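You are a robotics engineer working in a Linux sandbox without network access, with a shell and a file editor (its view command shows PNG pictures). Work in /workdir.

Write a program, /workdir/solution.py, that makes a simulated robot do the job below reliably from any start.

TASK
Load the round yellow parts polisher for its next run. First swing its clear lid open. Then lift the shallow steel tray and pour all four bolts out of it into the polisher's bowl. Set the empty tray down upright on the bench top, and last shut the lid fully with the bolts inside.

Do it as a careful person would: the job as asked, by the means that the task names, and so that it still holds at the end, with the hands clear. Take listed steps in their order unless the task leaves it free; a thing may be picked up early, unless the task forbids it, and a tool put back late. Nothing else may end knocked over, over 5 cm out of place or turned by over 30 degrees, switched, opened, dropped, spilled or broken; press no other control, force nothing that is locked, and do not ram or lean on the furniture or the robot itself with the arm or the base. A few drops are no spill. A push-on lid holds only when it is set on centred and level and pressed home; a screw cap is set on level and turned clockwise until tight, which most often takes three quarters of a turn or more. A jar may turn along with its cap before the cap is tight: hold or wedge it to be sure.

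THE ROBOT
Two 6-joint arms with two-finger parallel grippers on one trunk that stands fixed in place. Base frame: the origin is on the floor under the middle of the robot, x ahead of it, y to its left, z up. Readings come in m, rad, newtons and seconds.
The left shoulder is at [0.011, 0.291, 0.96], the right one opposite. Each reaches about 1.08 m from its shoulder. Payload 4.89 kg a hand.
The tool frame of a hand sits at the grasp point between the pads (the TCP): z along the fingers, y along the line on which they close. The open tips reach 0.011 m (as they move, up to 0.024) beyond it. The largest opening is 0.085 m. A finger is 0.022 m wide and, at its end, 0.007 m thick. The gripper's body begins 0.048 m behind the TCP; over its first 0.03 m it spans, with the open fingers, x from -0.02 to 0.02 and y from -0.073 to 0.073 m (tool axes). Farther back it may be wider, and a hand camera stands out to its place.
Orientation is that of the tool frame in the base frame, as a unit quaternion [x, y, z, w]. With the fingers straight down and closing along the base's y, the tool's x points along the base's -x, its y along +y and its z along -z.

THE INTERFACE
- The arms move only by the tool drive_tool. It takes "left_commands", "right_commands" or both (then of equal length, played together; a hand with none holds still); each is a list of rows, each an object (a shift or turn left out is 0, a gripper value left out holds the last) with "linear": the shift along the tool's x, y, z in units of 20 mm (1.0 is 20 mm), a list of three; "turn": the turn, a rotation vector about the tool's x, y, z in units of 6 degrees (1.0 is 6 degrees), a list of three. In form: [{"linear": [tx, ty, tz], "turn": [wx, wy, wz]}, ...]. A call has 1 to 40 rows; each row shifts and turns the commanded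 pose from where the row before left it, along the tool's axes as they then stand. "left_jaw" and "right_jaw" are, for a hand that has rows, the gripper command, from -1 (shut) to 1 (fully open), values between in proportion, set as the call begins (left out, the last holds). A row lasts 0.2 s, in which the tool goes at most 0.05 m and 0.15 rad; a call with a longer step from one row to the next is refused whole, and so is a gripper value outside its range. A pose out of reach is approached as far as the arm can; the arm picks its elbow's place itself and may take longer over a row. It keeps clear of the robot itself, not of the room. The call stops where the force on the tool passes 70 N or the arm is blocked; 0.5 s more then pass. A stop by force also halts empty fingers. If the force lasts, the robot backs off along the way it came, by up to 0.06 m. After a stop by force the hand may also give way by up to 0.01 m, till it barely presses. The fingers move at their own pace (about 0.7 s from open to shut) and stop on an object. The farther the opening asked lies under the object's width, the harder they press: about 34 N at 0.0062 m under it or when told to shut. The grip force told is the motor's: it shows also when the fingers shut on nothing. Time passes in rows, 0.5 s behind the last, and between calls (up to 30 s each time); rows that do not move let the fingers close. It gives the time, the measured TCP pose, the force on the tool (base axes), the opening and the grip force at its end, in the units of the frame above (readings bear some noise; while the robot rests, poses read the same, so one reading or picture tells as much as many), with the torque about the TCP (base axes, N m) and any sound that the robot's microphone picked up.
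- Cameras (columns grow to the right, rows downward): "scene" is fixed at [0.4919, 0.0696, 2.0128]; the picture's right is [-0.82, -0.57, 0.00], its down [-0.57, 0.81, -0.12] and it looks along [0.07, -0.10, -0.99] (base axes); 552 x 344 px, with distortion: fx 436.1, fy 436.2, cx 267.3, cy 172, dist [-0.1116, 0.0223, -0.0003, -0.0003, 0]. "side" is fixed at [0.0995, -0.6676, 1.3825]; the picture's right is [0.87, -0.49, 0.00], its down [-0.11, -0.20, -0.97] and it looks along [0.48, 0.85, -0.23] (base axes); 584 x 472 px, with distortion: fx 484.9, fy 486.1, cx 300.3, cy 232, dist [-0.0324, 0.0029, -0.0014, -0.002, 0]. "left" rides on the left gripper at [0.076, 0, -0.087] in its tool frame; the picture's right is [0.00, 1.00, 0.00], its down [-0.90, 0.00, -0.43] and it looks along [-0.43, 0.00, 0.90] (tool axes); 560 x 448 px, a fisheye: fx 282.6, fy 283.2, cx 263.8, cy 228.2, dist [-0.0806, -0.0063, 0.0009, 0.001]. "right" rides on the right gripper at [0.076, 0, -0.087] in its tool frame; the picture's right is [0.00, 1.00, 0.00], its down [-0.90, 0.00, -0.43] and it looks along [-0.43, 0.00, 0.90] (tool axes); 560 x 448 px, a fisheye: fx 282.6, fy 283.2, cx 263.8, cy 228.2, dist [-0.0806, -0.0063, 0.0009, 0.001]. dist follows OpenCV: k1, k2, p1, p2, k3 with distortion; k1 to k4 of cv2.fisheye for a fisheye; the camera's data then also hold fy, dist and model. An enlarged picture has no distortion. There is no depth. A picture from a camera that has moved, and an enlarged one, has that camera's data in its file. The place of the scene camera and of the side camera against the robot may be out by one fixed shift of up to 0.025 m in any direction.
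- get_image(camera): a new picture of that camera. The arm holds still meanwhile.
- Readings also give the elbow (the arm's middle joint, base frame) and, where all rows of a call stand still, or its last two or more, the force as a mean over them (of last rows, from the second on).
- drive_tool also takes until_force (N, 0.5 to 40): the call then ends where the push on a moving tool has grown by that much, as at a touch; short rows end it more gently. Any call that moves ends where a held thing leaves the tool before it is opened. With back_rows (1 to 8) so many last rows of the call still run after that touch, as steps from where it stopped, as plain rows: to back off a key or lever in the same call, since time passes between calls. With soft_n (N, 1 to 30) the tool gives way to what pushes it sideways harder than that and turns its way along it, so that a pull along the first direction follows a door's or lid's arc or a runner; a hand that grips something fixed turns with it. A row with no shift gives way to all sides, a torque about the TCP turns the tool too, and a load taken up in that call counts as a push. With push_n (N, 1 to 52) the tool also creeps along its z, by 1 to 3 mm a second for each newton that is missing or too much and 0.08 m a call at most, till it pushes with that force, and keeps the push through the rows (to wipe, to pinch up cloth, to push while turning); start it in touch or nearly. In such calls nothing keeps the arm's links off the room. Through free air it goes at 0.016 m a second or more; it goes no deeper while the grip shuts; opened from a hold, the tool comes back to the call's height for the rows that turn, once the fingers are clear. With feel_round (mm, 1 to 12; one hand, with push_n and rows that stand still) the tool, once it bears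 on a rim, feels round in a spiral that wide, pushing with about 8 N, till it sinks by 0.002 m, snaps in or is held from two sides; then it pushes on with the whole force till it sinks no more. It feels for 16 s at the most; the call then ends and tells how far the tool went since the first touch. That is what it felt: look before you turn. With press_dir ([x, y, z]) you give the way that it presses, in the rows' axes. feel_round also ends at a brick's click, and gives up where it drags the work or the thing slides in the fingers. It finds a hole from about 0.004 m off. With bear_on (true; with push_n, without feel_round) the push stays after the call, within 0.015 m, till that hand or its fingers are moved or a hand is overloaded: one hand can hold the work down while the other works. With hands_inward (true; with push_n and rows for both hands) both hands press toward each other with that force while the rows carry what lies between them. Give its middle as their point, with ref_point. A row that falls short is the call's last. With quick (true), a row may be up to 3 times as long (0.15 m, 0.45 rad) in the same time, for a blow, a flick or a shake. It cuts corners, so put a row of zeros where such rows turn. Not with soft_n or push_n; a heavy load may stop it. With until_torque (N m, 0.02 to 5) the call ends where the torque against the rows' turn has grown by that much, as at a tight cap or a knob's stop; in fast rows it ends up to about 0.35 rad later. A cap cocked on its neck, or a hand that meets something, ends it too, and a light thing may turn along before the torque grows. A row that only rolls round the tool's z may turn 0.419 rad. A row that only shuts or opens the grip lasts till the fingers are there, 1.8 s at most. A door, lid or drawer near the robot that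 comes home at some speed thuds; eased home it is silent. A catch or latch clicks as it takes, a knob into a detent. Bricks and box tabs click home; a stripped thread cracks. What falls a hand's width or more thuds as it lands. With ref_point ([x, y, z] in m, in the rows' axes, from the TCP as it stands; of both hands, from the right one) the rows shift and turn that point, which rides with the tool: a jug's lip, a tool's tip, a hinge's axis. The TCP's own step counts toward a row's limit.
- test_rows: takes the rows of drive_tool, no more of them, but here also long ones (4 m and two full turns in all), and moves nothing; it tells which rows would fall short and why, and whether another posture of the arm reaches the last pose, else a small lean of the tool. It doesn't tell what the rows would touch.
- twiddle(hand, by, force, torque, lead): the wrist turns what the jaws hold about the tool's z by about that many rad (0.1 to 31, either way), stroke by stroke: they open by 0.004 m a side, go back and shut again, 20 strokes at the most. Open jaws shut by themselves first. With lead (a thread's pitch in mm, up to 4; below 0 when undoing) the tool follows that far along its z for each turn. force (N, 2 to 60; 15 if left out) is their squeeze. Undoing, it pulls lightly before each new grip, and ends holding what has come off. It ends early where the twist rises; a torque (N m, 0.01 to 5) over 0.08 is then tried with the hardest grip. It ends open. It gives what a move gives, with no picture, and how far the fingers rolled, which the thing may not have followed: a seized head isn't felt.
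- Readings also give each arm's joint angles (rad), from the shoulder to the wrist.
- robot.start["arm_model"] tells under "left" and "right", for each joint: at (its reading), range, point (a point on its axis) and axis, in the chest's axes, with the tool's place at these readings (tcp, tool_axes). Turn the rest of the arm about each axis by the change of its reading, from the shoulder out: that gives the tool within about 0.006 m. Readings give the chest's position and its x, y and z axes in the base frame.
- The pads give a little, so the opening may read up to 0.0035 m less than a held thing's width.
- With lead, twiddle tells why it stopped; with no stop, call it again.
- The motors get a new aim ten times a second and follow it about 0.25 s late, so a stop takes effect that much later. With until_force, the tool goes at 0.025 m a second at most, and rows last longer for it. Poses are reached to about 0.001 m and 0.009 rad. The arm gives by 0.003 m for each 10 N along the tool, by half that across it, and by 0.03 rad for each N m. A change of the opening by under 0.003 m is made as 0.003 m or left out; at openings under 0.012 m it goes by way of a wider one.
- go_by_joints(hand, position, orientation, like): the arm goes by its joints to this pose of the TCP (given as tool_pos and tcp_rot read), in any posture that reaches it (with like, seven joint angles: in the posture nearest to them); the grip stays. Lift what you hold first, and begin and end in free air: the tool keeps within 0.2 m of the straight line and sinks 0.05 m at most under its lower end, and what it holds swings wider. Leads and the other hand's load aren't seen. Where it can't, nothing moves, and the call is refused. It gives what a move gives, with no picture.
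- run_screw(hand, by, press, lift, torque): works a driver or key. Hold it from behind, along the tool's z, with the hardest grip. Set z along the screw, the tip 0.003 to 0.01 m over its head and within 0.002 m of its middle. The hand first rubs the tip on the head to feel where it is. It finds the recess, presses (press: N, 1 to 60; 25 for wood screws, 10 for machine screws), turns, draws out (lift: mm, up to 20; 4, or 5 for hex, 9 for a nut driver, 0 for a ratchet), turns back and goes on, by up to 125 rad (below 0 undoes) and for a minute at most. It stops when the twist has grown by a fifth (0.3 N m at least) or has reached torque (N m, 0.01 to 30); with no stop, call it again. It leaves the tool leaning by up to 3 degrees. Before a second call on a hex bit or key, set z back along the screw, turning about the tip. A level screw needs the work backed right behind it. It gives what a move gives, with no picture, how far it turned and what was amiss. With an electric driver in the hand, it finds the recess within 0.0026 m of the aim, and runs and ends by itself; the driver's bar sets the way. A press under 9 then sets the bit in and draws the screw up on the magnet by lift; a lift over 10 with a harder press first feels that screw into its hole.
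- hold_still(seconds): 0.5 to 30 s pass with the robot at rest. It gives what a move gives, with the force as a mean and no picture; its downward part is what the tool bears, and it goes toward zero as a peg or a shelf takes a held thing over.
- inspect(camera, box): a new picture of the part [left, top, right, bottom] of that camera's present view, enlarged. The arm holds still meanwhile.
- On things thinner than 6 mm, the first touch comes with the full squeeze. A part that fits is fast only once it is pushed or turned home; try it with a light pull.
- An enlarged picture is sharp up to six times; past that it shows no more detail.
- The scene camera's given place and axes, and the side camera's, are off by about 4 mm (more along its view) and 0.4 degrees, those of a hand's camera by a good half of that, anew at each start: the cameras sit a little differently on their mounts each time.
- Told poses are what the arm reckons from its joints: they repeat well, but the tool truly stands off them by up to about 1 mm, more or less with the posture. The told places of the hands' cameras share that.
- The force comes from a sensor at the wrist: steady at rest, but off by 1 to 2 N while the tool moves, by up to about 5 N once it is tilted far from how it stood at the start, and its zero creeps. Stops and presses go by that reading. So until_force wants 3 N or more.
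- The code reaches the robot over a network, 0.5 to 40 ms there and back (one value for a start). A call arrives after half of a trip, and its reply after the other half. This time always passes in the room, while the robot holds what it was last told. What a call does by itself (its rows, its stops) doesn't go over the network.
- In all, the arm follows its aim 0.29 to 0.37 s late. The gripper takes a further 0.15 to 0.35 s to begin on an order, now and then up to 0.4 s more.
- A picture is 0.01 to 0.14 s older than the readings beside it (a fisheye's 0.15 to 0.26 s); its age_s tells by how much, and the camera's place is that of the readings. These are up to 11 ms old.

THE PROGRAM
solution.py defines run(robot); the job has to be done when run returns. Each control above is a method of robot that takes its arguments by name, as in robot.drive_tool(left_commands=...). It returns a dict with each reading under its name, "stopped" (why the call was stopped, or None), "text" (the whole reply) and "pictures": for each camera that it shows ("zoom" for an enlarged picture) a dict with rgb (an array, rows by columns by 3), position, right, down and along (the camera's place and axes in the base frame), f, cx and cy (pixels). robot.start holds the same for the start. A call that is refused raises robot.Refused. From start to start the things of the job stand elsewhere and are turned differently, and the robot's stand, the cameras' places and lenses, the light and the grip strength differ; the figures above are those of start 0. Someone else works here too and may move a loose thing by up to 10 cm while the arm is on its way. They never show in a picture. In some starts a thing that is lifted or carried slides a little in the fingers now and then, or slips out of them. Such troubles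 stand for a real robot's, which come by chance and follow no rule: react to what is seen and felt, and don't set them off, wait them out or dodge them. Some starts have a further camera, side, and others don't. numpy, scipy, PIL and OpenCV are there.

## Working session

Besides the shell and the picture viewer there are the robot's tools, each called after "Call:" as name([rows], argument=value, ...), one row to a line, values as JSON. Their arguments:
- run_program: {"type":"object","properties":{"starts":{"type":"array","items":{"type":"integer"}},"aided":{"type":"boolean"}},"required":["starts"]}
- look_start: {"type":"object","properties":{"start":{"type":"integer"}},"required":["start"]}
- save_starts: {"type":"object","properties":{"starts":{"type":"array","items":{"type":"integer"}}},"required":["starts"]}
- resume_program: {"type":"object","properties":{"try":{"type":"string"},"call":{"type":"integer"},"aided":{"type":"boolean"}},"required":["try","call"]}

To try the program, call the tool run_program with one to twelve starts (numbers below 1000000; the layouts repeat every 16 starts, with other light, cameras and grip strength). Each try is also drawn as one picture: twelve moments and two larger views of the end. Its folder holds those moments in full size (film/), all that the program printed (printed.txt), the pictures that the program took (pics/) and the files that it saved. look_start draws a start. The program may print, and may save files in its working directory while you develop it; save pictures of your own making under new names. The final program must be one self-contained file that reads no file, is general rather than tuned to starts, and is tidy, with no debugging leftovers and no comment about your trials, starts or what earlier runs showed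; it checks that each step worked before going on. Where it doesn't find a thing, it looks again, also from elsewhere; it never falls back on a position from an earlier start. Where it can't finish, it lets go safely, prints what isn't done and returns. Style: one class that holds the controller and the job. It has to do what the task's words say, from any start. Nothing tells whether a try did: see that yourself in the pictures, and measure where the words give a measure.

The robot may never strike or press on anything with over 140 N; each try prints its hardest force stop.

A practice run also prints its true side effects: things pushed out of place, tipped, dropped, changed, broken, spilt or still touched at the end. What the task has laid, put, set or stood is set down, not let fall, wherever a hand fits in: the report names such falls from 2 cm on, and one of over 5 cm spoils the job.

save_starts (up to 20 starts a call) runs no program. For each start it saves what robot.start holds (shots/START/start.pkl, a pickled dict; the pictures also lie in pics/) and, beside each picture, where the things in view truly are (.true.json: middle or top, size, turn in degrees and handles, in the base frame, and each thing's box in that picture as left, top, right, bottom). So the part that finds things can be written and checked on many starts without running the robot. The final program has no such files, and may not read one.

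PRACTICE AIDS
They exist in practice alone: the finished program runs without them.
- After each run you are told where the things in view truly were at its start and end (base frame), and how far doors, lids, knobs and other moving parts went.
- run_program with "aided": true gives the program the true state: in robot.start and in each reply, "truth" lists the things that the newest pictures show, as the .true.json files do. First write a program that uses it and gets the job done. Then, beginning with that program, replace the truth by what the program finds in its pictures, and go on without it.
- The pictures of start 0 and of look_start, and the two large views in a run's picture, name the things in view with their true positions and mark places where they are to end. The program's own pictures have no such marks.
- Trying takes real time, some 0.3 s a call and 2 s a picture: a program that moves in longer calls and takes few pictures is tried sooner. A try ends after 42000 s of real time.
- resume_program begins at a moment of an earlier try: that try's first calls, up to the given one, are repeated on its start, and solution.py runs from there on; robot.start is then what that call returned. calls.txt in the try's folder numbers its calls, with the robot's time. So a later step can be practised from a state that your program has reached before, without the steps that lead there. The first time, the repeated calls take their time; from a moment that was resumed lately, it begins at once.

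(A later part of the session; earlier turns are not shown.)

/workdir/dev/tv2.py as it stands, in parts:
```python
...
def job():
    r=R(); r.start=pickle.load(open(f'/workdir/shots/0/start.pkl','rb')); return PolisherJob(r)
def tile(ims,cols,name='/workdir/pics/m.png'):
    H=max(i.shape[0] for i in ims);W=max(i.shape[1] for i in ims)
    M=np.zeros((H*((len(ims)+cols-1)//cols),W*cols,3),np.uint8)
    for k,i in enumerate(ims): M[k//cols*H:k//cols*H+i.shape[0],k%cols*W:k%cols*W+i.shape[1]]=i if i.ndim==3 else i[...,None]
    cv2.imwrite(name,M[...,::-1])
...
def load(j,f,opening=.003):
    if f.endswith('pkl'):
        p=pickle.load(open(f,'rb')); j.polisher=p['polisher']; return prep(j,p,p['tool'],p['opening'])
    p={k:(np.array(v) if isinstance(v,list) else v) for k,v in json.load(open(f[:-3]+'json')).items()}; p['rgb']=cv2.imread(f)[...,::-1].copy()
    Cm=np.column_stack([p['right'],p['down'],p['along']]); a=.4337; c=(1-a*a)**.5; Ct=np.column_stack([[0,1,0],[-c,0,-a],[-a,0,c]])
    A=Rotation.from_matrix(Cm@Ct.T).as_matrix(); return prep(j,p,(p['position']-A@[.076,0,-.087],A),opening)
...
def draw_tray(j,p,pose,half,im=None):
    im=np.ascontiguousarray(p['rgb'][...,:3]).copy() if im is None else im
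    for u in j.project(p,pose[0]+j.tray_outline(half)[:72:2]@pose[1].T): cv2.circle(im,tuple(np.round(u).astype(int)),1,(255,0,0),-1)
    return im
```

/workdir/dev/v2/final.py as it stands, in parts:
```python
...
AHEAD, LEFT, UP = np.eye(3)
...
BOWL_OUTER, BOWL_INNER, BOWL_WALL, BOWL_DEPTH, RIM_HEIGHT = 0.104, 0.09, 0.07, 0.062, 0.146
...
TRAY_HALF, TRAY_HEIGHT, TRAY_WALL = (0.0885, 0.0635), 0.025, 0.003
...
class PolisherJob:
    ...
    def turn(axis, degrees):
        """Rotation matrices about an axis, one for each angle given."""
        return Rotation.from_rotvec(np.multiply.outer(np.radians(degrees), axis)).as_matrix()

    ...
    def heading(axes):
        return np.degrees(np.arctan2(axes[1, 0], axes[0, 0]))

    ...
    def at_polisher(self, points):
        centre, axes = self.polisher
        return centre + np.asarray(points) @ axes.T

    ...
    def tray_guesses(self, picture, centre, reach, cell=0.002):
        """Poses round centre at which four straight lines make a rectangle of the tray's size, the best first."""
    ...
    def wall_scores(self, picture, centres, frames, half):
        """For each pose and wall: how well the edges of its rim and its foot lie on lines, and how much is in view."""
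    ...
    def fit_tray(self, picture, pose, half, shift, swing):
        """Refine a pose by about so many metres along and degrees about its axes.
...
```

```bash
cd /workdir; cat dev/v2/p3.py
```

```text
    # ------------------------------------------------------------------ the polisher and its lid

    def find_polisher(self):
        """Look over the bench from high up, from one place after another."""
        for yaw, pitch, hand in itertools.product((0.0, 25.0, -25.0), (45.0, 60.0), HANDS):
            axes = self.turn(UP, yaw) @ self.axes(self.turn(LEFT, pitch) @ AHEAD, -UP)
            view = np.array([0.42, -0.2, 1.33]) * self.mirror(hand), axes
            if self.ease(hand, [view]) > 0:
                self.travel(hand, view)
                seen = self.see_polisher(self.look(hand))
                if seen:
                    self.polisher = seen
                    return
        raise RuntimeError("the polisher isn't to be seen")

    def study_polisher(self):
        """Measure the polisher from close in front of it. Returns the angle of its lid."""
        for aside in (0.0, 0.0, 0.03, -0.03, 0.0):
            hand, camera, _ = self.choose_lid_hand()
            self.travel(hand, self.facing(camera, [-0.26, aside, 0.11], 15.0))
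            picture = self.look(hand)
            seen = self.see_polisher(picture)
            if seen is None:
                self.find_polisher()
                continue
            moved, self.polisher = np.linalg.norm(seen[0] - self.polisher[0]), seen
            if moved < 0.03:
                return self.see_lid_angle(picture)
        raise RuntimeError("the polisher can't be measured")

    def facing(self, camera, position, pitch):
        """Pose in the polisher's frame that points at it, so many degrees down, the camera left (+1) or right (-1)."""
        return self.at_polisher(position), self.polisher[1] @ self.axes(self.turn(LEFT, pitch) @ AHEAD, camera * LEFT)

    def fork(self, lid_angle, pitch, opening, finger, camera):
        """Pose with the tab between the open fingers, touching the lower (-1) or the upper (+1) one."""
        lid, hand = self.turn(LEFT, lid_angle), self.turn(LEFT, pitch)
        if finger < 0:
            tip = lid @ [0.018 - TAB_END, 0, TAB_UNDER]
        else:
            tip = lid @ [-TAB_END, 0, TAB_OVER] + 0.017 * (hand if lid_angle > pitch else lid) @ AHEAD
        return self.facing(camera, HINGE + tip - hand @ [self.tip_reach(opening), 0, finger * opening / 2], pitch)

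    def choose_lid_hand(self):
        """The hand, its camera's side and the steepest pitch with which it reaches the raised tab."""
        options = []
        for hand, pitch in itertools.product(HANDS, (40.0, 35.0, 30.0, 25.0)):
            camera = -1 if hand == "left" else 1
            top = self.shifted(self.fork(LID_OPEN + 4, pitch, 0.08, 1, camera), 0.025 * UP)
            elbow = self.solve_arm(hand, [top])[0][0, 2]
            options.append((elbow > 0.3, pitch if elbow > 0.3 else -pitch, elbow, hand, camera, pitch))
        return max(options)[3:]

    def raise_lid(self, angle, force):
        """Lift the tab on one finger; the other finger keeps the lid from running ahead."""
        hand, camera, _ = self.choose_lid_hand()
        path = [self.fork(a, np.interp(a, [0, 40], [15, 25]), 0.04, -1, camera)
                for a in np.linspace(angle - 4, LID_OPEN, 38)]
        approach = [self.shifted(path[0], -0.05 * path[0][1][:, 2]), path[0]]
        if not self.drive(hand, approach, opening=0.04, until_force=8):
            self.drive(hand, path[1:], until_force=force)
        self.move_by(hand, -0.07 * self.aim[hand][1][:, 2])

    def lower_lid(self, angle, force):
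        """Hook the upper finger over the tab, ease the lid down and press it home. True if it came to a firm stop."""
        def pose(lid_angle, opening):
            return self.fork(lid_angle, np.interp(lid_angle, [0, 50], [15, steepest]), opening, 1, camera)

        hand, camera, steepest = self.choose_lid_hand()
        opening, pressed = 0.08 if angle > 50 else 0.04, False
        hooked = pose(angle + 3, opening)
        above = self.shifted(hooked, -0.022 * self.polisher[1] @ self.turn(LEFT, angle) @ AHEAD)
        self.move(hand, [self.shifted(above, -0.09 * self.polisher[1] @ AHEAD)], opening=opening)
        stopped = self.drive(hand, [above], until_force=8) or self.drive(hand, [hooked], speed=0.03, until_force=8)
        if not stopped and angle > 50:
            stopped = self.drive(hand, [pose(a, 0.08) for a in np.linspace(angle, 50, 18)], until_force=force + 7)
        if not stopped:
            stopped = self.drive(hand, [pose(a, 0.04) for a in np.linspace(min(angle, 47), 3, 18)],
                                 opening=0.04, until_force=force + 7)
        if not stopped:
            pressed = bool(self.drive(hand, [self.shifted(pose(0, 0.04), -0.014 * UP)], speed=0.01, until_force=force))
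        self.move_by(hand, 0.012 * UP, speed=0.05)
        self.move_by(hand, -0.07 * self.aim[hand][1][:, 2])
        return pressed

    def bolts_in_bowl(self):
        """Count the bolts from above the bowl; from other places too, if some may be hidden."""
        hand, camera, _ = self.choose_lid_hand()
        count = 0
        for back, aside, height in ((0.01, 0.06, 0.15), (0.04, 0.02, 0.13), (0.02, 0.1, 0.14)):
            view = self.facing(camera, [-back, -aside * camera, height], 60.0)
            if count < BOLTS and self.ease(hand, [view]) > 0:
                self.travel(hand, view)
                count = max(count, self.count_bolts(self.look(hand)))
        return count

    # ------------------------------------------------------------------ planning the grip and the pour

    @staticmethod
    def tool_path(plan, tray_path):
        """The tool's poses that hold the tray at these poses."""
        position, axes = plan.grip
        return [(centre + frame @ position, frame @ axes) for centre, frame in tray_path]

    def tipped(self, plan, ways, tilts):
        """Axes of the tray tipped by so many degrees, with its pouring corner leading the given way."""
        return self.turn(UP, ways) @ self.turn(LEFT, tilts) @ self.turn(UP, -plan.side * plan.skew)

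    @staticmethod
    def pour_way(plan, tilts):
        """The heading, in the polisher's frame, toward which the tray pours at these tilts."""
        return plan.side * np.interp(tilts, [0, POUR_TILT], plan.ways)

    def pour_path(self, plan, tilts):
        """Tray poses that tip it over a far corner, kept as low over the bowl as its rim allows.

        Also tells whether that corner stays well inside the bowl.
        """
        lip, way = np.array([plan.half[0], plan.side * plan.half[1], 0]), self.pour_way(plan, tilts)
        frames = self.tipped(plan, way, tilts)
        lips = -0.025 * self.turn(UP, way)[:, :, 0]
        body = (self.tray_outline(plan.half) - lip) @ frames.transpose(0, 2, 1)
        lips[:, 0] = np.minimum(lips[:, 0], 0.075 - body[:, :, 0].max(axis=1))
        body = body + lips[:, None]
        inside = BOWL_INNER - 0.022 - np.hypot(body[:, :, 0], body[:, :, 1])
        floor = np.clip(0.022 - 1.5 * inside, -0.025, 0.022)
        lips[:, 2] = (floor - body[:, :, 2]).max(axis=1)
        off_centre = np.hypot(lips[:, 0], lips[:, 1]) - np.interp(tilts, [40, 85], [0.075, 0.045])
        path = [(self.at_polisher(at - frame @ lip), self.polisher[1] @ frame) for at, frame in zip(lips, frames)]
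        return path, off_centre.max() < 0

    def carry_path(self, start, end, spin):
        """Level way of the tray: up in four poses, across while it spins by so many degrees, and down."""
        height = max(start[0][2], end[0][2]) + 0.008
        if np.linalg.norm(end[0] - start[0]) > 0.12 or abs(spin) > 30:
            height = max(height, self.polisher[0][2] + TRAY_HEIGHT + 0.03)
        leave, arrive = (np.append(pose[0][:2], height) for pose in (start, end))
        level = self.turn(UP, self.heading(start[1]))
        across = [(leave + t * (arrive - leave), self.turn(UP, t * spin) @ level) for t in np.linspace(0, 1, 13)]
        return self.between(start, across[0], 4) + across[1:] + [end]

    def best_carry(self, plan, start, end):
        """The room that the better of the two ways round leaves, and that way."""
        spin = (self.heading(end[1]) - self.heading(start[1]) + 180) % 360 - 180
        paths = [self.carry_path(start, end, turn) for turn in (spin, spin - np.copysign(360, spin))]
        short, long = (self.ease(plan.hand, self.tool_path(plan, [start] + path)) for path in paths)
        return (short, paths[0]) if short > 0.2 or short >= long else (long, paths[1])

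    def way_home(self, plan, place):
        """Way from the end of the pour to just over the place, coming level on the way. None if there is no room."""
        out = self.pour_path(plan, np.linspace(POUR_TILT, 90, 6))[0]
        outline, way, t = self.tray_outline(plan.half), self.pour_way(plan, 90.0), np.linspace(0, 1, 21)
        turn = (self.heading(self.polisher[1].T @ place[1]) + plan.side * plan.skew - way + 180) % 360 - 180
        for spin, power in itertools.product((turn, turn - np.copysign(360, turn)), (2.0, 1.0, 0.6)):
            frames = self.polisher[1] @ self.tipped(plan, way + t * spin, 90 * (1 - t ** power))
            centres = out[-1][0] + np.outer(t, place[0] - out[-1][0])
            body = outline @ frames.transpose(0, 2, 1)
            floor = np.interp(self.from_axis(centres[:, None] + body), [0.135, 0.185], [0.025, -0.07])
            centres[:, 2] = self.polisher[0][2] + (floor - body[..., 2]).max(axis=1)
            path = out + list(zip(centres, frames)) + [self.shifted(place, 0.03 * UP)]
            if (self.room_distance(centres[:, None] + body).min() > 0.015
                    and self.ease(plan.hand, self.tool_path(plan, path)) > 0.1):
                return path
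        return None

    def crowding(self, plan, tray):
        """From 0 to 2: how near other things lie to the outer finger and the knuckle behind it."""
        spots = plan.grip[0] + [[0, -0.015 * plan.side, 0], [-0.04, -0.03 * plan.side, 0]]
        gaps = np.linalg.norm((self.clutter[:, None] - tray[0] - spots @ tray[1].T)[..., :2], axis=-1)
        return np.interp(gaps.min(initial=1.0), [0.015, 0.045], [2.0, 0.0])

    def grips(self, tray):
        """Each way in which a hand can take the tray by a wall.

        The plan's frame for the tray is turned by quarter, so that its x runs along the gripped wall, the
        way that the fingers lean. In that frame the tray has the size half and stands at stand, it lies to the
        left (side +1) or right (-1) of the fingers, and the tool's pose is grip.
        """
        for hand, quarter, side, lean in itertools.product(HANDS, (0.0, 90.0, 180.0, 270.0), (1, -1), (40.0, 25.0)):
            half = TRAY_HALF[::-1] if quarter % 180 else TRAY_HALF
            along, down = np.sin(np.radians(lean)), np.cos(np.radians(lean))
            position = np.array([-0.015 * along, -side * half[1], 0.024 * down + 0.011 * along - GRIP_DEPTH])
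            plan = SimpleNamespace(hand=hand, quarter=quarter, side=side, lean=lean, half=half,
                                   grip=(position, self.axes(self.turn(LEFT, -lean) @ -UP, AHEAD)),
                                   stand=(tray[0], tray[1] @ self.turn(UP, quarter)))
            room = self.ease(hand, self.tool_path(plan, [plan.stand, self.shifted(plan.stand, 0.08 * UP)]))
            if room > 0:
                yield plan, room

    def plan_tray(self, tray):
        """The best grip, with the way to pour from it.

        The pouring corner lies skew degrees off the gripped wall, and ways are the pour's first and last headings.
        """
        best, best_score, tilts = None, -np.inf, np.linspace(0, POUR_TILT, 11)
        pours = list(itertools.product((45.0, 30.0, 60.0), (45.0, 60.0, 75.0, 90.0), (120.0, 135.0, 150.0)))
        for grip, taking in self.grips(tray):
            spot = self.tool_path(grip, [grip.stand])[0][0]
            failures = sum(np.linalg.norm(spot - other) < 0.04 for other in self.bad_grips)
            merit = 0.5 * (grip.half == TRAY_HALF) + 0.005 * grip.lean - self.crowding(grip, grip.stand) - 2 * failures
            for skew, first, last in pours:
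                score = merit - 0.01 * abs(skew - 45)
                needed = max(0, best_score - score)
                if taking <= needed:
                    continue
                plan = SimpleNamespace(**vars(grip), skew=skew, ways=(first, last))
                pour, centred = self.pour_path(plan, tilts)
                room = min(taking, self.ease(plan.hand, self.tool_path(plan, pour))) if centred else -1
                if room > needed:
                    room = min(room, self.best_carry(plan, plan.stand, pour[0])[0])
                if room > needed:
                    best, best_score = plan, score + room
        if best is None:
            raise RuntimeError("there is no way to take the tray and pour it")
        return best

    def resting_places(self, plan):
        """Free places at or near the tray's first one, those farther in from the bench's edge first."""
        heading = self.heading(self.home[1]) + plan.quarter
        axes = max(self.turn(UP, [heading, heading + 180]), key=lambda axes: axes[:, 0] @ plan.stand[1][:, 0])
        inward, places = self.axes(UP, self.polisher[0] - self.home[0]), []
        for aside, ahead in itertools.product((0, 0.03, -0.03), (0.04, 0.03, 0.02, 0.01, 0)):
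            place = self.home[0] + inward @ [ahead, aside, 0], axes
            under = np.all(np.abs((self.clutter - place[0]) @ axes)[:, :2] < np.add(plan.half, 0.025), axis=1)
            free = (self.from_axis(place[0] + self.tray_outline(plan.half) @ axes.T).min() > 0.155
                    and not under.any() and self.crowding(plan, place) < 0.5
                    and self.ease(plan.hand, self.tool_path(plan, [place])) > 0.2)
            if (free or aside == ahead == 0) and all(np.linalg.norm(place[0] - other[0]) > 0.028 for other in places):
                places.append(place)
        return places

    # ------------------------------------------------------------------ taking the tray

    def survey(self):
        """Look down from one place after another for the tray standing on the bench. Returns its pose or None."""
        for spot in ([-0.24, -0.04, 0.2], [-0.2, -0.15, 0.17], [-0.24, 0.08, 0.17], [-0.29, -0.04, 0.24],
                     [-0.2, 0.2, 0.22], [-0.17, -0.07, 0.15], [-0.27, -0.18, 0.22]):
            view = self.at_polisher(spot), self.polisher[1] @ self.axes(-UP, -AHEAD)
            hands = [hand for hand in HANDS if self.ease(hand, [view]) > 0]
            if not hands:
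                continue
            hand = min(hands, key=lambda hand: np.linalg.norm(self.aim[hand][0] - view[0]))
            self.travel(hand, view)
            picture = self.look(hand)
            seen = self.see_polisher(picture)
            if seen and self.from_axis(seen[0]) > 0.02:
                self.polisher = seen
            tray = self.see_tray(picture, self.at_polisher([-0.2, 0, TRAY_HEIGHT - RIM_HEIGHT]), 0.38)
            if tray:
                self.clutter = np.vstack([self.clutter, self.see_clutter(picture, tray)])
                return tray
        return None

    def take_tray(self):
        """Grip the tray by a wall and raise it just off the bench. Returns the plan of the grip and the pour."""
        for attempt in range(10):
            tray = self.survey()
            if tray is None:
                raise RuntimeError("the tray isn't to be seen standing on the bench")
            plan = self.plan_tray(tray)
            grip = self.tool_path(plan, [plan.stand])[0]
            self.travel(plan.hand, self.shifted(grip, 0.1 * UP), WALL_GAP)
            if not self.line_up(plan):
                print("The tray isn't seen where it was; looking for it again.")
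                self.move_by(plan.hand, 0.06 * UP)
            elif not self.pinch(plan):
                print("The grip on the tray didn't take; trying again.")
                self.let_go(plan.hand)
            elif self.askew(plan) and attempt < 4:
                print("The tray hangs askew in the fingers; setting it down to grip it anew.")
                self.put_down(plan)
            else:
                return plan
            self.bad_grips.append(grip[0])
        raise RuntimeError("the tray can't be gripped")

    def line_up(self, plan):
        """Come down over the wall, looking again at each stop. False if the tray is no longer seen there."""
        quarter = self.turn(UP, plan.quarter)
        for _ in range(4):
            centre, frame = plan.stand
            seen = self.see_tray(self.look(plan.hand), centre, 0.23, [(centre, frame @ quarter.T)])
            if seen is None:
                return False
            error = (seen[0] - centre) * [1, 1, 0]
            twist = (self.heading(frame.T @ seen[1] @ quarter) + 90) % 180 - 90
            if np.linalg.norm(error) > 0.025 or abs(twist) > 8:
                return False
            plan.stand = centre + error, frame @ self.turn(UP, twist)
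            over = self.shifted(self.tool_path(plan, [plan.stand])[0], 0.035 * UP)
            if np.linalg.norm(over[0] - self.aim[plan.hand][0]) < 0.006:
                return True
            self.move(plan.hand, [over], speed=0.1)
        return False

    def pinch(self, plan):
        """Feel for the tray's floor, shut the fingers on the wall and lift. True if the hand then bears the tray."""
        hand, grip = plan.hand, self.tool_path(plan, [plan.stand])[0]
        if self.drive(hand, [self.shifted(grip, 0.03 * UP), self.shifted(grip, 0.02 * UP)], until_force=5):
            return False
        self.drive(hand, [self.shifted(grip, -0.008 * UP)], speed=0.01, until_force=4)
        self.move_by(hand, 0.002 * UP)
        unloaded = self.settle(hand)
        opening = self.set_opening(hand, 0)
        plan.stand, plan.bias, plan.sunk = self.held_tray(plan), None, 0.0
        if not (self.holds(hand) and opening < TRAY_WALL + 0.0025 and self.follow_slide(plan)):
            return False
        self.move_by(hand, 0.012 * UP, speed=0.03)
        weight = (unloaded - self.settle(hand))[2]
        if weight < 1.2 or not self.holds(hand):
            self.drive(hand, [self.shifted(self.aim[hand], -0.012 * UP)], until_force=4)
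            return False
        self.holding = plan
        self.home = self.home or (plan.stand[0], plan.stand[1] @ self.turn(UP, -plan.quarter))
        return True

    def holds(self, hand):
        """Whether something keeps the shut fingers apart."""
        return self.state[f"{hand}_opening"] > 0.0012

    def held_tray(self, plan):
        position, axes = self.aim[plan.hand]
        frame = axes @ plan.grip[1].T
        return position - frame @ plan.grip[0], frame

    def askew(self, plan):
        """Whether the tray stood on something when it was gripped, or the finger did."""
        return plan.stand[0][2] > self.home[0][2] + 0.004 or self.tilt(self.held_tray(plan)[1]) > 3

    def follow_slide(self, plan):
        """Look at the held tray and allow for how it has moved in the fingers. False if it isn't seen.

        The first look at a fresh grip measures the camera's bias. The plan also notes how far the tray
        has sunk since then, and whether it is loaded with a bolt.
        """
        picture, (centre, frame) = self.look(plan.hand), self.held_tray(plan)
        expected = centre if plan.bias is None else centre + frame @ plan.bias
        pose, _, seen = self.fit_tray(picture, (expected, frame), plan.half, (0.005, 0.0015, 0.007), (1, 2.5, 0.5))
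        plan.loaded = self.bolts_left(picture, pose, plan.half)
        if seen:
            slide = (pose[0] - expected) @ frame
            if plan.bias is None:
                plan.bias, slide = slide, np.zeros(3)
            back = self.turn(LEFT, -np.degrees(Rotation.from_matrix(frame.T @ pose[1]).as_rotvec()[1]))
            plan.grip = back @ (plan.grip[0] - slide * [1, 0, 1]), back @ plan.grip[1]
            plan.sunk -= slide[2]
        return seen

    # ------------------------------------------------------------------ pouring and setting down

    def carry(self, plan, tray_path, speed):
        """Move the held tray. False if it was stopped or is no longer in the hand."""
        return not self.drive(plan.hand, self.tool_path(plan, tray_path), speed=speed) and self.holds(plan.hand)

    def pour(self, plan, most_sunk):
        """Tip the tray over the bowl, if it still sits well in the fingers there. True if it was seen to be empty."""
        tilts = np.linspace(0, POUR_TILT, 51)
        path, steep = self.pour_path(plan, tilts)[0], np.searchsorted(tilts, 87)
        way = self.best_carry(plan, self.held_tray(plan), path[0])[1]
        home = self.way_home(plan, self.resting_places(plan)[0])
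        if not (self.carry(plan, way[:4], 0.04) and self.carry(plan, way[4:], 0.12)
                and self.follow_slide(plan) and plan.sunk < most_sunk):
            return False
        empty = False
        if self.carry(plan, path[:steep:2], 0.1) and self.carry(plan, path[steep:], 0.06):
            for shake in ([], [path[-5], path[-1]] * 3, [path[-8], path[-1]] * 3):
                if empty or not self.carry(plan, shake, 0.2):
                    break
                self.follow_slide(plan)
                empty = not plan.loaded
        if self.holds(plan.hand):
            back = path[np.abs(tilts - self.tilt(self.held_tray(plan)[1])).argmin()::-2] + path[:1]
            self.carry(plan, home if empty and home else back, 0.2)
        return empty

    def put_down(self, plan):
        """Lower the tray till the bench bears it, and let go. True if it came to stand at the bench's height."""
        hand, flat = plan.hand, False
        for place in self.resting_places(plan)[:3]:
            over, held = self.shifted(place, 0.03 * UP), self.held_tray(plan)
            if self.holds(hand) and np.linalg.norm(held[0] - over[0]) > 0.01:
                self.carry(plan, self.best_carry(plan, held, over)[1], 0.15)
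            if not self.holds(hand):
                print("The tray slipped out of the fingers.")
                break
            below = self.tool_path(plan, [self.shifted(place, -0.012 * UP)])
            if self.drive(hand, below, speed=0.02, until_force=4) and self.holds(hand):
                self.follow_slide(plan)
                flat = self.held_tray(plan)[0][2] < place[0][2] + 0.007
            if flat:
                break
        self.let_go(hand)
        return flat

    def let_go(self, hand):
        self.set_opening(hand, WALL_GAP)
        self.holding = None
        self.move_by(hand, 0.03 * UP, speed=0.05)
        self.move_by(hand, 0.07 * UP)

    def empty_tray(self):
        """Pour and set down, taking the tray anew whenever it has slid or slipped."""
        empty = False
        for attempt in range(8):
            plan = self.take_tray()
            empty = empty or self.pour(plan, 0.005 if attempt < 3 else 0.01)
            if self.put_down(plan) and empty:
                return
            print(f"The tray isn't {'standing flat' if empty else 'empty'} yet; taking it anew.")
            if attempt:
                self.bad_grips.append(self.aim[plan.hand][0] - 0.1 * UP)
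        raise RuntimeError("the tray doesn't come to stand flat" if empty else "the tray doesn't empty")

    # ------------------------------------------------------------------ the job

    def open_lid(self):
        angle = self.study_polisher()
        for force in (15, 15, 25, 40):
            if angle < LID_OPEN - 8:
                self.raise_lid(angle, force)
                angle = self.study_polisher()
        if angle < LID_OPEN - 8:
            raise RuntimeError("the lid doesn't stay open")
        self.done.add(OPENING)

    def load_bowl(self):
        """Empty the tray into the bowl, then see that it stands on the bench and that the bolts lie inside."""
        for _ in range(2):
            self.done.discard(SETTING_DOWN)
            self.empty_tray()
            if self.survey():
                self.done.add(SETTING_DOWN)
            count = self.bolts_in_bowl()
            if count == BOLTS:
                self.done.add(POURING)
                return
        if count < BOLTS - 1:
            raise RuntimeError(f"only {count} of the bolts are seen in the bowl")
        print(f"The tray is empty, but only {count} bolts can be told apart in the bowl; one may lie under the others.")

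    def shut_lid(self):
        angle = self.study_polisher()
        if abs(angle - LID_OPEN) < 4:
            angle = LID_OPEN
        for force in (8, 8, 18, 33):
            pressed = self.lower_lid(angle, force)
            angle = self.study_polisher()
            if pressed and angle < 1.5:
                self.done.add(SHUTTING)
                return
        raise RuntimeError("the lid doesn't shut")

    def work(self):
        self.find_polisher()
        self.open_lid()
        self.load_bowl()
        self.shut_lid()

    def withdraw(self):
        """Set down what is still held, and take both hands away from the bench."""
        if self.holding:
            self.put_down(self.holding)
        for hand in HANDS:
            self.park(hand)

    def run(self):
        for part in (self.work, self.withdraw):
            try:
                part()
            except Exception as trouble:
                print(f"Stopped: {trouble}.")
        missing = [step for step in STEPS if step not in self.done]
        print(f"Not done, or not seen to be done: {'; '.join(missing)}." if missing else "Done.")


def run(robot):
    PolisherJob(robot).run()
```

```bash
cd /workdir; cat dev/v2/dbg.py; cat dev/tv2.py; cat dev/t37.py; cat dev/t39.py; cat dev/rep.sh; ls runs/017_start39 runs/017_start39/pics; cat runs/017_start39/log.txt; ls runs
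```

```text
# ---- practice wrapper
import pickle
class Dbg(PolisherJob):
    log=[]; n=0
    def d(self,*a):
        np.set_printoptions(precision=4,suppress=True,linewidth=250,legacy='1.25')
        self.log.append(' '.join(str(x) for x in (self.state['clock'],)+a)); open('log.txt','w').write('\n'.join(self.log)+'\n')
    def drive(self,hand,path,*a,**k):
        r=super().drive(hand,path,*a,**k); s=self.state
        self.d('   ',hand,s[hand+'_tool_pos'],'F',s[hand+'_force'],'M',s[hand+'_moment'],'op',s[hand+'_opening'],(r or '')[:70]); return r
    def settle(self,hand):
        r=super().settle(hand); self.d('    settle',r,hand+'_mean force' in self.state); return r
    def look(self,hand):
        p=super().look(hand); self.n+=1
        pickle.dump(dict(p,polisher=self.polisher,opening=self.state[hand+'_opening'],tool=self.measured(hand)),open(f'{self.n:02d}_look.pkl','wb')); return p
    def fit_tray(self,picture,pose,half,shift,swing):
        r=super().fit_tray(picture,pose,half,shift,swing)
        if swing[0]: self.d('fit',self.n,(r[0][0]-pose[0])@pose[1]*1000,np.degrees(Rotation.from_matrix(pose[1].T@r[0][1]).as_rotvec()),round(r[1],2),r[2])
        return r
    def follow_slide(self,plan):
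        r=super().follow_slide(plan); self.d('  sunk',round(plan.sunk*1000,1),'loaded',plan.loaded,'z over home',self.home and round((self.held_tray(plan)[0][2]-self.home[0][2])*1000,1)); return r
    def plan_tray(self,tray):
        p=super().plan_tray(tray); self.d('plan',tray[0],round(self.heading(tray[1])),p.hand,p.quarter,p.side,p.lean,p.skew,p.ways); return p
for _n in 'see_lid_angle count_bolts pinch line_up pour put_down lower_lid askew'.split():
    def _w(n):
        def f(self,*a,**k):
            r=getattr(PolisherJob,n)(self,*a,**k); self.d(n,r); return r
        return f
    setattr(Dbg,_n,_w(_n))
def run(robot):
    Dbg(robot).run()
import sys,pickle,glob,time,json; sys.path[:0]=['/workdir/dev']
exec(''.join(open(f'/workdir/dev/v2/p{n}.py').read() for n in (1,2,3)))
np.set_printoptions(precision=1,suppress=True,linewidth=200)
class R: pass
def job():
    r=R(); r.start=pickle.load(open(f'/workdir/shots/0/start.pkl','rb')); return PolisherJob(r)
def tile(ims,cols,name='/workdir/pics/m.png'):
    H=max(i.shape[0] for i in ims);W=max(i.shape[1] for i in ims)
    M=np.zeros((H*((len(ims)+cols-1)//cols),W*cols,3),np.uint8)
    for k,i in enumerate(ims): M[k//cols*H:k//cols*H+i.shape[0],k%cols*W:k%cols*W+i.shape[1]]=i if i.ndim==3 else i[...,None]
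    cv2.imwrite(name,M[...,::-1])
def prep(j,p,tool,opening):
    j.settle=lambda h:None; j.robot.get_image=lambda camera:{'pictures':{camera:p}}
    j.state={'left_tool_pos':tool[0],'left_tcp_rot':Rotation.from_matrix(tool[1]).as_quat(),'left_opening':opening}
    p['tool']=tool; return j.look('left')
def load(j,f,opening=.003):
    if f.endswith('pkl'):
        p=pickle.load(open(f,'rb')); j.polisher=p['polisher']; return prep(j,p,p['tool'],p['opening'])
    p={k:(np.array(v) if isinstance(v,list) else v) for k,v in json.load(open(f[:-3]+'json')).items()}; p['rgb']=cv2.imread(f)[...,::-1].copy()
    Cm=np.column_stack([p['right'],p['down'],p['along']]); a=.4337; c=(1-a*a)**.5; Ct=np.column_stack([[0,1,0],[-c,0,-a],[-a,0,c]])
    A=Rotation.from_matrix(Cm@Ct.T).as_matrix(); return prep(j,p,(p['position']-A@[.076,0,-.087],A),opening)
def nominal(j,p,side,lean=40.,half=TRAY_HALF):
    along,down=np.sin(np.radians(lean)),np.cos(np.radians(lean))
    pos=np.array([-0.015*along,-side*half[1],0.024*down+0.011*along-GRIP_DEPTH]); ax=j.axes(j.turn(LEFT,-lean)@-UP,AHEAD)
    F=p['tool'][1]@ax.T; return p['tool'][0]-F@pos,F
def draw_tray(j,p,pose,half,im=None):
    im=np.ascontiguousarray(p['rgb'][...,:3]).copy() if im is None else im
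    for u in j.project(p,pose[0]+j.tray_outline(half)[:72:2]@pose[1].T): cv2.circle(im,tuple(np.round(u).astype(int)),1,(255,0,0),-1)
    return im
exec(open('/workdir/dev/tv2.py').read())
j=job()
for n in ('042','050','056','061'):
    p=load(j,f'/workdir/runs/016_start37/pics/{n}_left.png'); c,F=nominal(j,p,1)
    for dx in (0,.012,.024,.036):
        pose,m,seen=j.fit_tray(p,(c+dx*F[:,0],F),TRAY_HALF,(0.005,0.0015,0.007),(1,2.5,.5))
        print(n,dx,(pose[0]-c)@F*1000,np.degrees(Rotation.from_matrix(F.T@pose[1]).as_rotvec()),round(m,3),seen)
exec(open('/workdir/dev/tv2.py').read())
np.set_printoptions(precision=3,suppress=True,linewidth=200)
j=job(); f=sorted(glob.glob('/workdir/runs/017_start39/*pkl'))[-1]; p=load(j,f)
tray=j.see_tray(p,j.at_polisher([-0.2,0,TRAY_HEIGHT-RIM_HEIGHT]),.38); print(j.polisher[0],j.heading(j.polisher[1]),tray[0],j.heading(tray[1]))
def parts(hand,path):
    joints,links=j.solve_arm(hand,path)
    spare=np.minimum(joints-j.limits[:,0],j.limits[:,1]-joints); spare[:,2]-=.2; spare[:,4]=np.minimum(joints[:,4],np.pi-joints[:,4])-.25
    balls=np.array([a+HAND_BALLS[:,:3]@b.T for a,b in path])
    return np.r_[(spare.min(0)-.05)/.3,((j.room_distance(balls)-HAND_BALLS[:,3]).min()-.005)/.02,(j.room_distance(links).min()-ARM_RADIUS-.015)/.03].clip(-9,9).round(2)
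tilts=np.linspace(0,POUR_TILT,11)
for g,t in j.grips(tray):
    res=[]
    for skew,first,last in itertools.product((45.,30.,60.),(45.,60.,75.,90.),(120.,135.,150.)):
        pl=SimpleNamespace(**vars(g),skew=skew,ways=(first,last)); pour,c=j.pour_path(pl,tilts)
        if c: a=j.ease(g.hand,j.tool_path(pl,pour)); b=j.best_carry(pl,pl.stand,pour[0]); res.append((min(a,b[0]),a,b[0],skew,first,last,parts(g.hand,j.tool_path(pl,pour)),parts(g.hand,j.tool_path(pl,b[1]))))
    r=max(res,key=lambda r:r[0]); print(g.hand,g.quarter,g.side,g.lean,round(t,2),np.round(r[:6],2),r[6],r[7])
for d in /workdir/runs/$1_start*; do echo "== ${d##*/} $(wc -l < $d/calls.txt) calls: $(tr '\n' '|' < $d/printed.txt)"; [ -f $d/log.txt ] && grep -E " (sunk|count_bolts|see_lid_angle) " $d/log.txt | awk '{ if ($2=="sunk") printf "%s/%s/%s ",$3,substr($5,1,1),$NF; else printf "%s=%s ",substr($2,1,3),$3} END{print ""}'; done
runs/017_start39:
01_look.pkl
02_look.pkl
03_look.pkl
04_look.pkl
calls.txt
film
film.png
log.txt
pics
printed.txt
solution.py

runs/017_start39/pics:
000_left.json
000_left.png
000_right.json
000_right.png
000_scene.json
000_scene.png
000_side.json
000_side.png
005_left.json
005_left.png
009_left.json
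009_left.png
018_left.json
018_left.png
022_left.json
022_left.png
3.9     right [0.2997, -0.4495, 1.3502] F [-0.5, 0.1, -0.2] M [-0.02, -0.08, 0.01] op 0.0851 
8.2     left [0.4202, 0.1998, 1.3302] F [-1.3, -1.6, -0.7] M [0.09, -0.15, 0.12] op 0.0851 
9.2     settle [-1.27 -1.51 -0.56] True
14.3     left [0.5651, 0.0806, 1.1516] F [-1.8, -2.1, -1.5] M [-0.04, -0.23, 0.2] op 0.0851 
15.4     settle [-1.84 -1.76 -1.49] True
15.4 see_lid_angle 0.0
23.0     left [0.696, 0.0815, 1.0531] F [-2.2, -2.1, -1.2] M [-0.02, -0.2, 0.2] op 0.04 
39.0     left [0.9322, 0.0816, 1.3023] F [-4.0, -1.0, -0.6] M [-0.01, -0.16, 0.12] op 0.0403 
40.4     left [0.8691, 0.0815, 1.3319] F [-1.9, -1.8, -1.4] M [0.03, -0.25, 0.15] op 0.04 
44.5     left [0.5668, 0.0817, 1.1536] F [-1.8, -1.9, -1.8] M [-0.03, -0.29, 0.18] op 0.0851 
45.5     settle [-1.68 -2.08 -1.57] True
45.5 see_lid_angle 95.0
53.2     left [0.5866, 0.0425, 1.2431] F [0.0, 0.2, -0.2] M [-0.02, -0.01, 0.0] op 0.0851 
54.2     settle [-0.04  0.27 -0.13] True
60.0     left [0.3005, 0.4496, 1.3494] F [0.4, 0.2, 0.1] M [-0.02, 0.03, 0.01] op 0.0851 
002_start0
003_start2
004_start1
005_start10
006_start0
006_start2
006_start3
006_start4
006_start5
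006_start6
007_start11
007_start7
007_start8
007_start9
008_start12
008_start13
008_start14
008_start15
008_start17
008_start18
008_start19
008_start20
008_start21
008_start22
009_start15
010_start15
011_start14
011_start7
012_start14
012_start15
012_start17
012_start2
012_start7
012_start9
013_start16
013_start23
013_start24
013_start25
013_start26
013_start27
013_start28
013_start29
013_start30
013_start31
014_start23
014_start32
014_start33
014_start34
014_start35
014_start36
015_start27
015_start33
016_start37
016_start38
016_start39
016_start40
016_start41
016_start42
016_start43
016_start44
016_start45
016_start46
016_start47
016_start48
017_start37
017_start39
```

```bash
cd /workdir; cat > dev/t39b.py <<'E'
exec(open('/workdir/dev/tv2.py').read())
np.set_printoptions(precision=3,suppress=True,linewidth=200)
j=job(); f=sorted(glob.glob('/workdir/runs/017_start39/*pkl'))[-1]; p=load(j,f)
c=j.at_polisher([-0.2,0,TRAY_HEIGHT-RIM_HEIGHT])
gs=j.tray_guesses(p,c,.38)
im=None
for g in gs[:12]:
    pose,m,seen=j.fit_tray(p,g,TRAY_HALF,(0.004,0.004,0.002),(0,0,1.5))
    sc,sh=j.wall_scores(p,pose[0][None],pose[1][None],TRAY_HALF)
    print(pose[0],round(j.heading(pose[1])),round(m,3),seen,sc,sh)
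    im=draw_tray(j,p,pose,TRAY_HALF,im)
pose,m,seen=j.fit_tray(p,(np.array([.59,-.067,c[2]]),j.turn(UP,86)),TRAY_HALF,(0.004,0.004,0.002),(0,0,1.5))
sc,sh=j.wall_scores(p,pose[0][None],pose[1][None],TRAY_HALF)
print('true',pose[0],round(j.heading(pose[1])),round(m,3),seen,sc,sh)
tile([cv2.resize(p['rgb'][...,:3],None,fx=1.5,fy=1.5),cv2.resize(im,None,fx=1.5,fy=1.5)],2)
E
python3 dev/t39b.py
```

```text
[ 0.735 -0.226  0.923] 86 0.658 True [[0.638 0.336 0.273 0.706]] [[0.667 1.    1.    0.5  ]]
[ 0.701 -0.224  0.922] 124 0.534 False [[0.28  0.206 0.298 0.472]] [[1. 1. 1. 1.]]
[ 0.733 -0.225  0.924] 88 0.659 True [[0.599 0.39  0.278 0.703]] [[0.722 1.    1.    0.5  ]]
[ 0.59  -0.064  0.92 ] 88 0.619 False [[0.461 0.137 0.687 0.507]] [[1. 1. 1. 1.]]
[ 0.695 -0.224  0.923] 121 0.514 False [[0.303 0.249 0.241 0.349]] [[1. 1. 1. 1.]]
[ 0.664 -0.224  0.922] 85 0.48 False [[0.5   0.19  0.147 0.314]] [[1. 1. 1. 1.]]
[ 0.705 -0.235  0.924] 127 0.551 False [[0.287 0.213 0.357 0.585]] [[1. 1. 1. 1.]]
[ 0.597 -0.227  0.922] 98 0.455 False [[0.405 0.072 0.133 0.455]] [[1. 1. 1. 1.]]
[ 0.649 -0.222  0.922] 79 0.435 False [[0.355 0.104 0.111 0.29 ]] [[1. 1. 1. 1.]]
[ 0.606 -0.228  0.922] 101 0.462 False [[0.42  0.104 0.135 0.322]] [[1. 1. 1. 1.]]
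[ 0.6   -0.224  0.923] 95 0.468 False [[0.369 0.076 0.138 0.508]] [[1. 1. 1. 1.]]
[ 0.694 -0.222  0.923] 119 0.489 False [[0.304 0.244 0.215 0.323]] [[1. 1. 1. 1.]]
true [ 0.59  -0.064  0.92 ] 86 0.63 False [[0.495 0.135 0.687 0.501]] [[1. 1. 1. 1.]]
```

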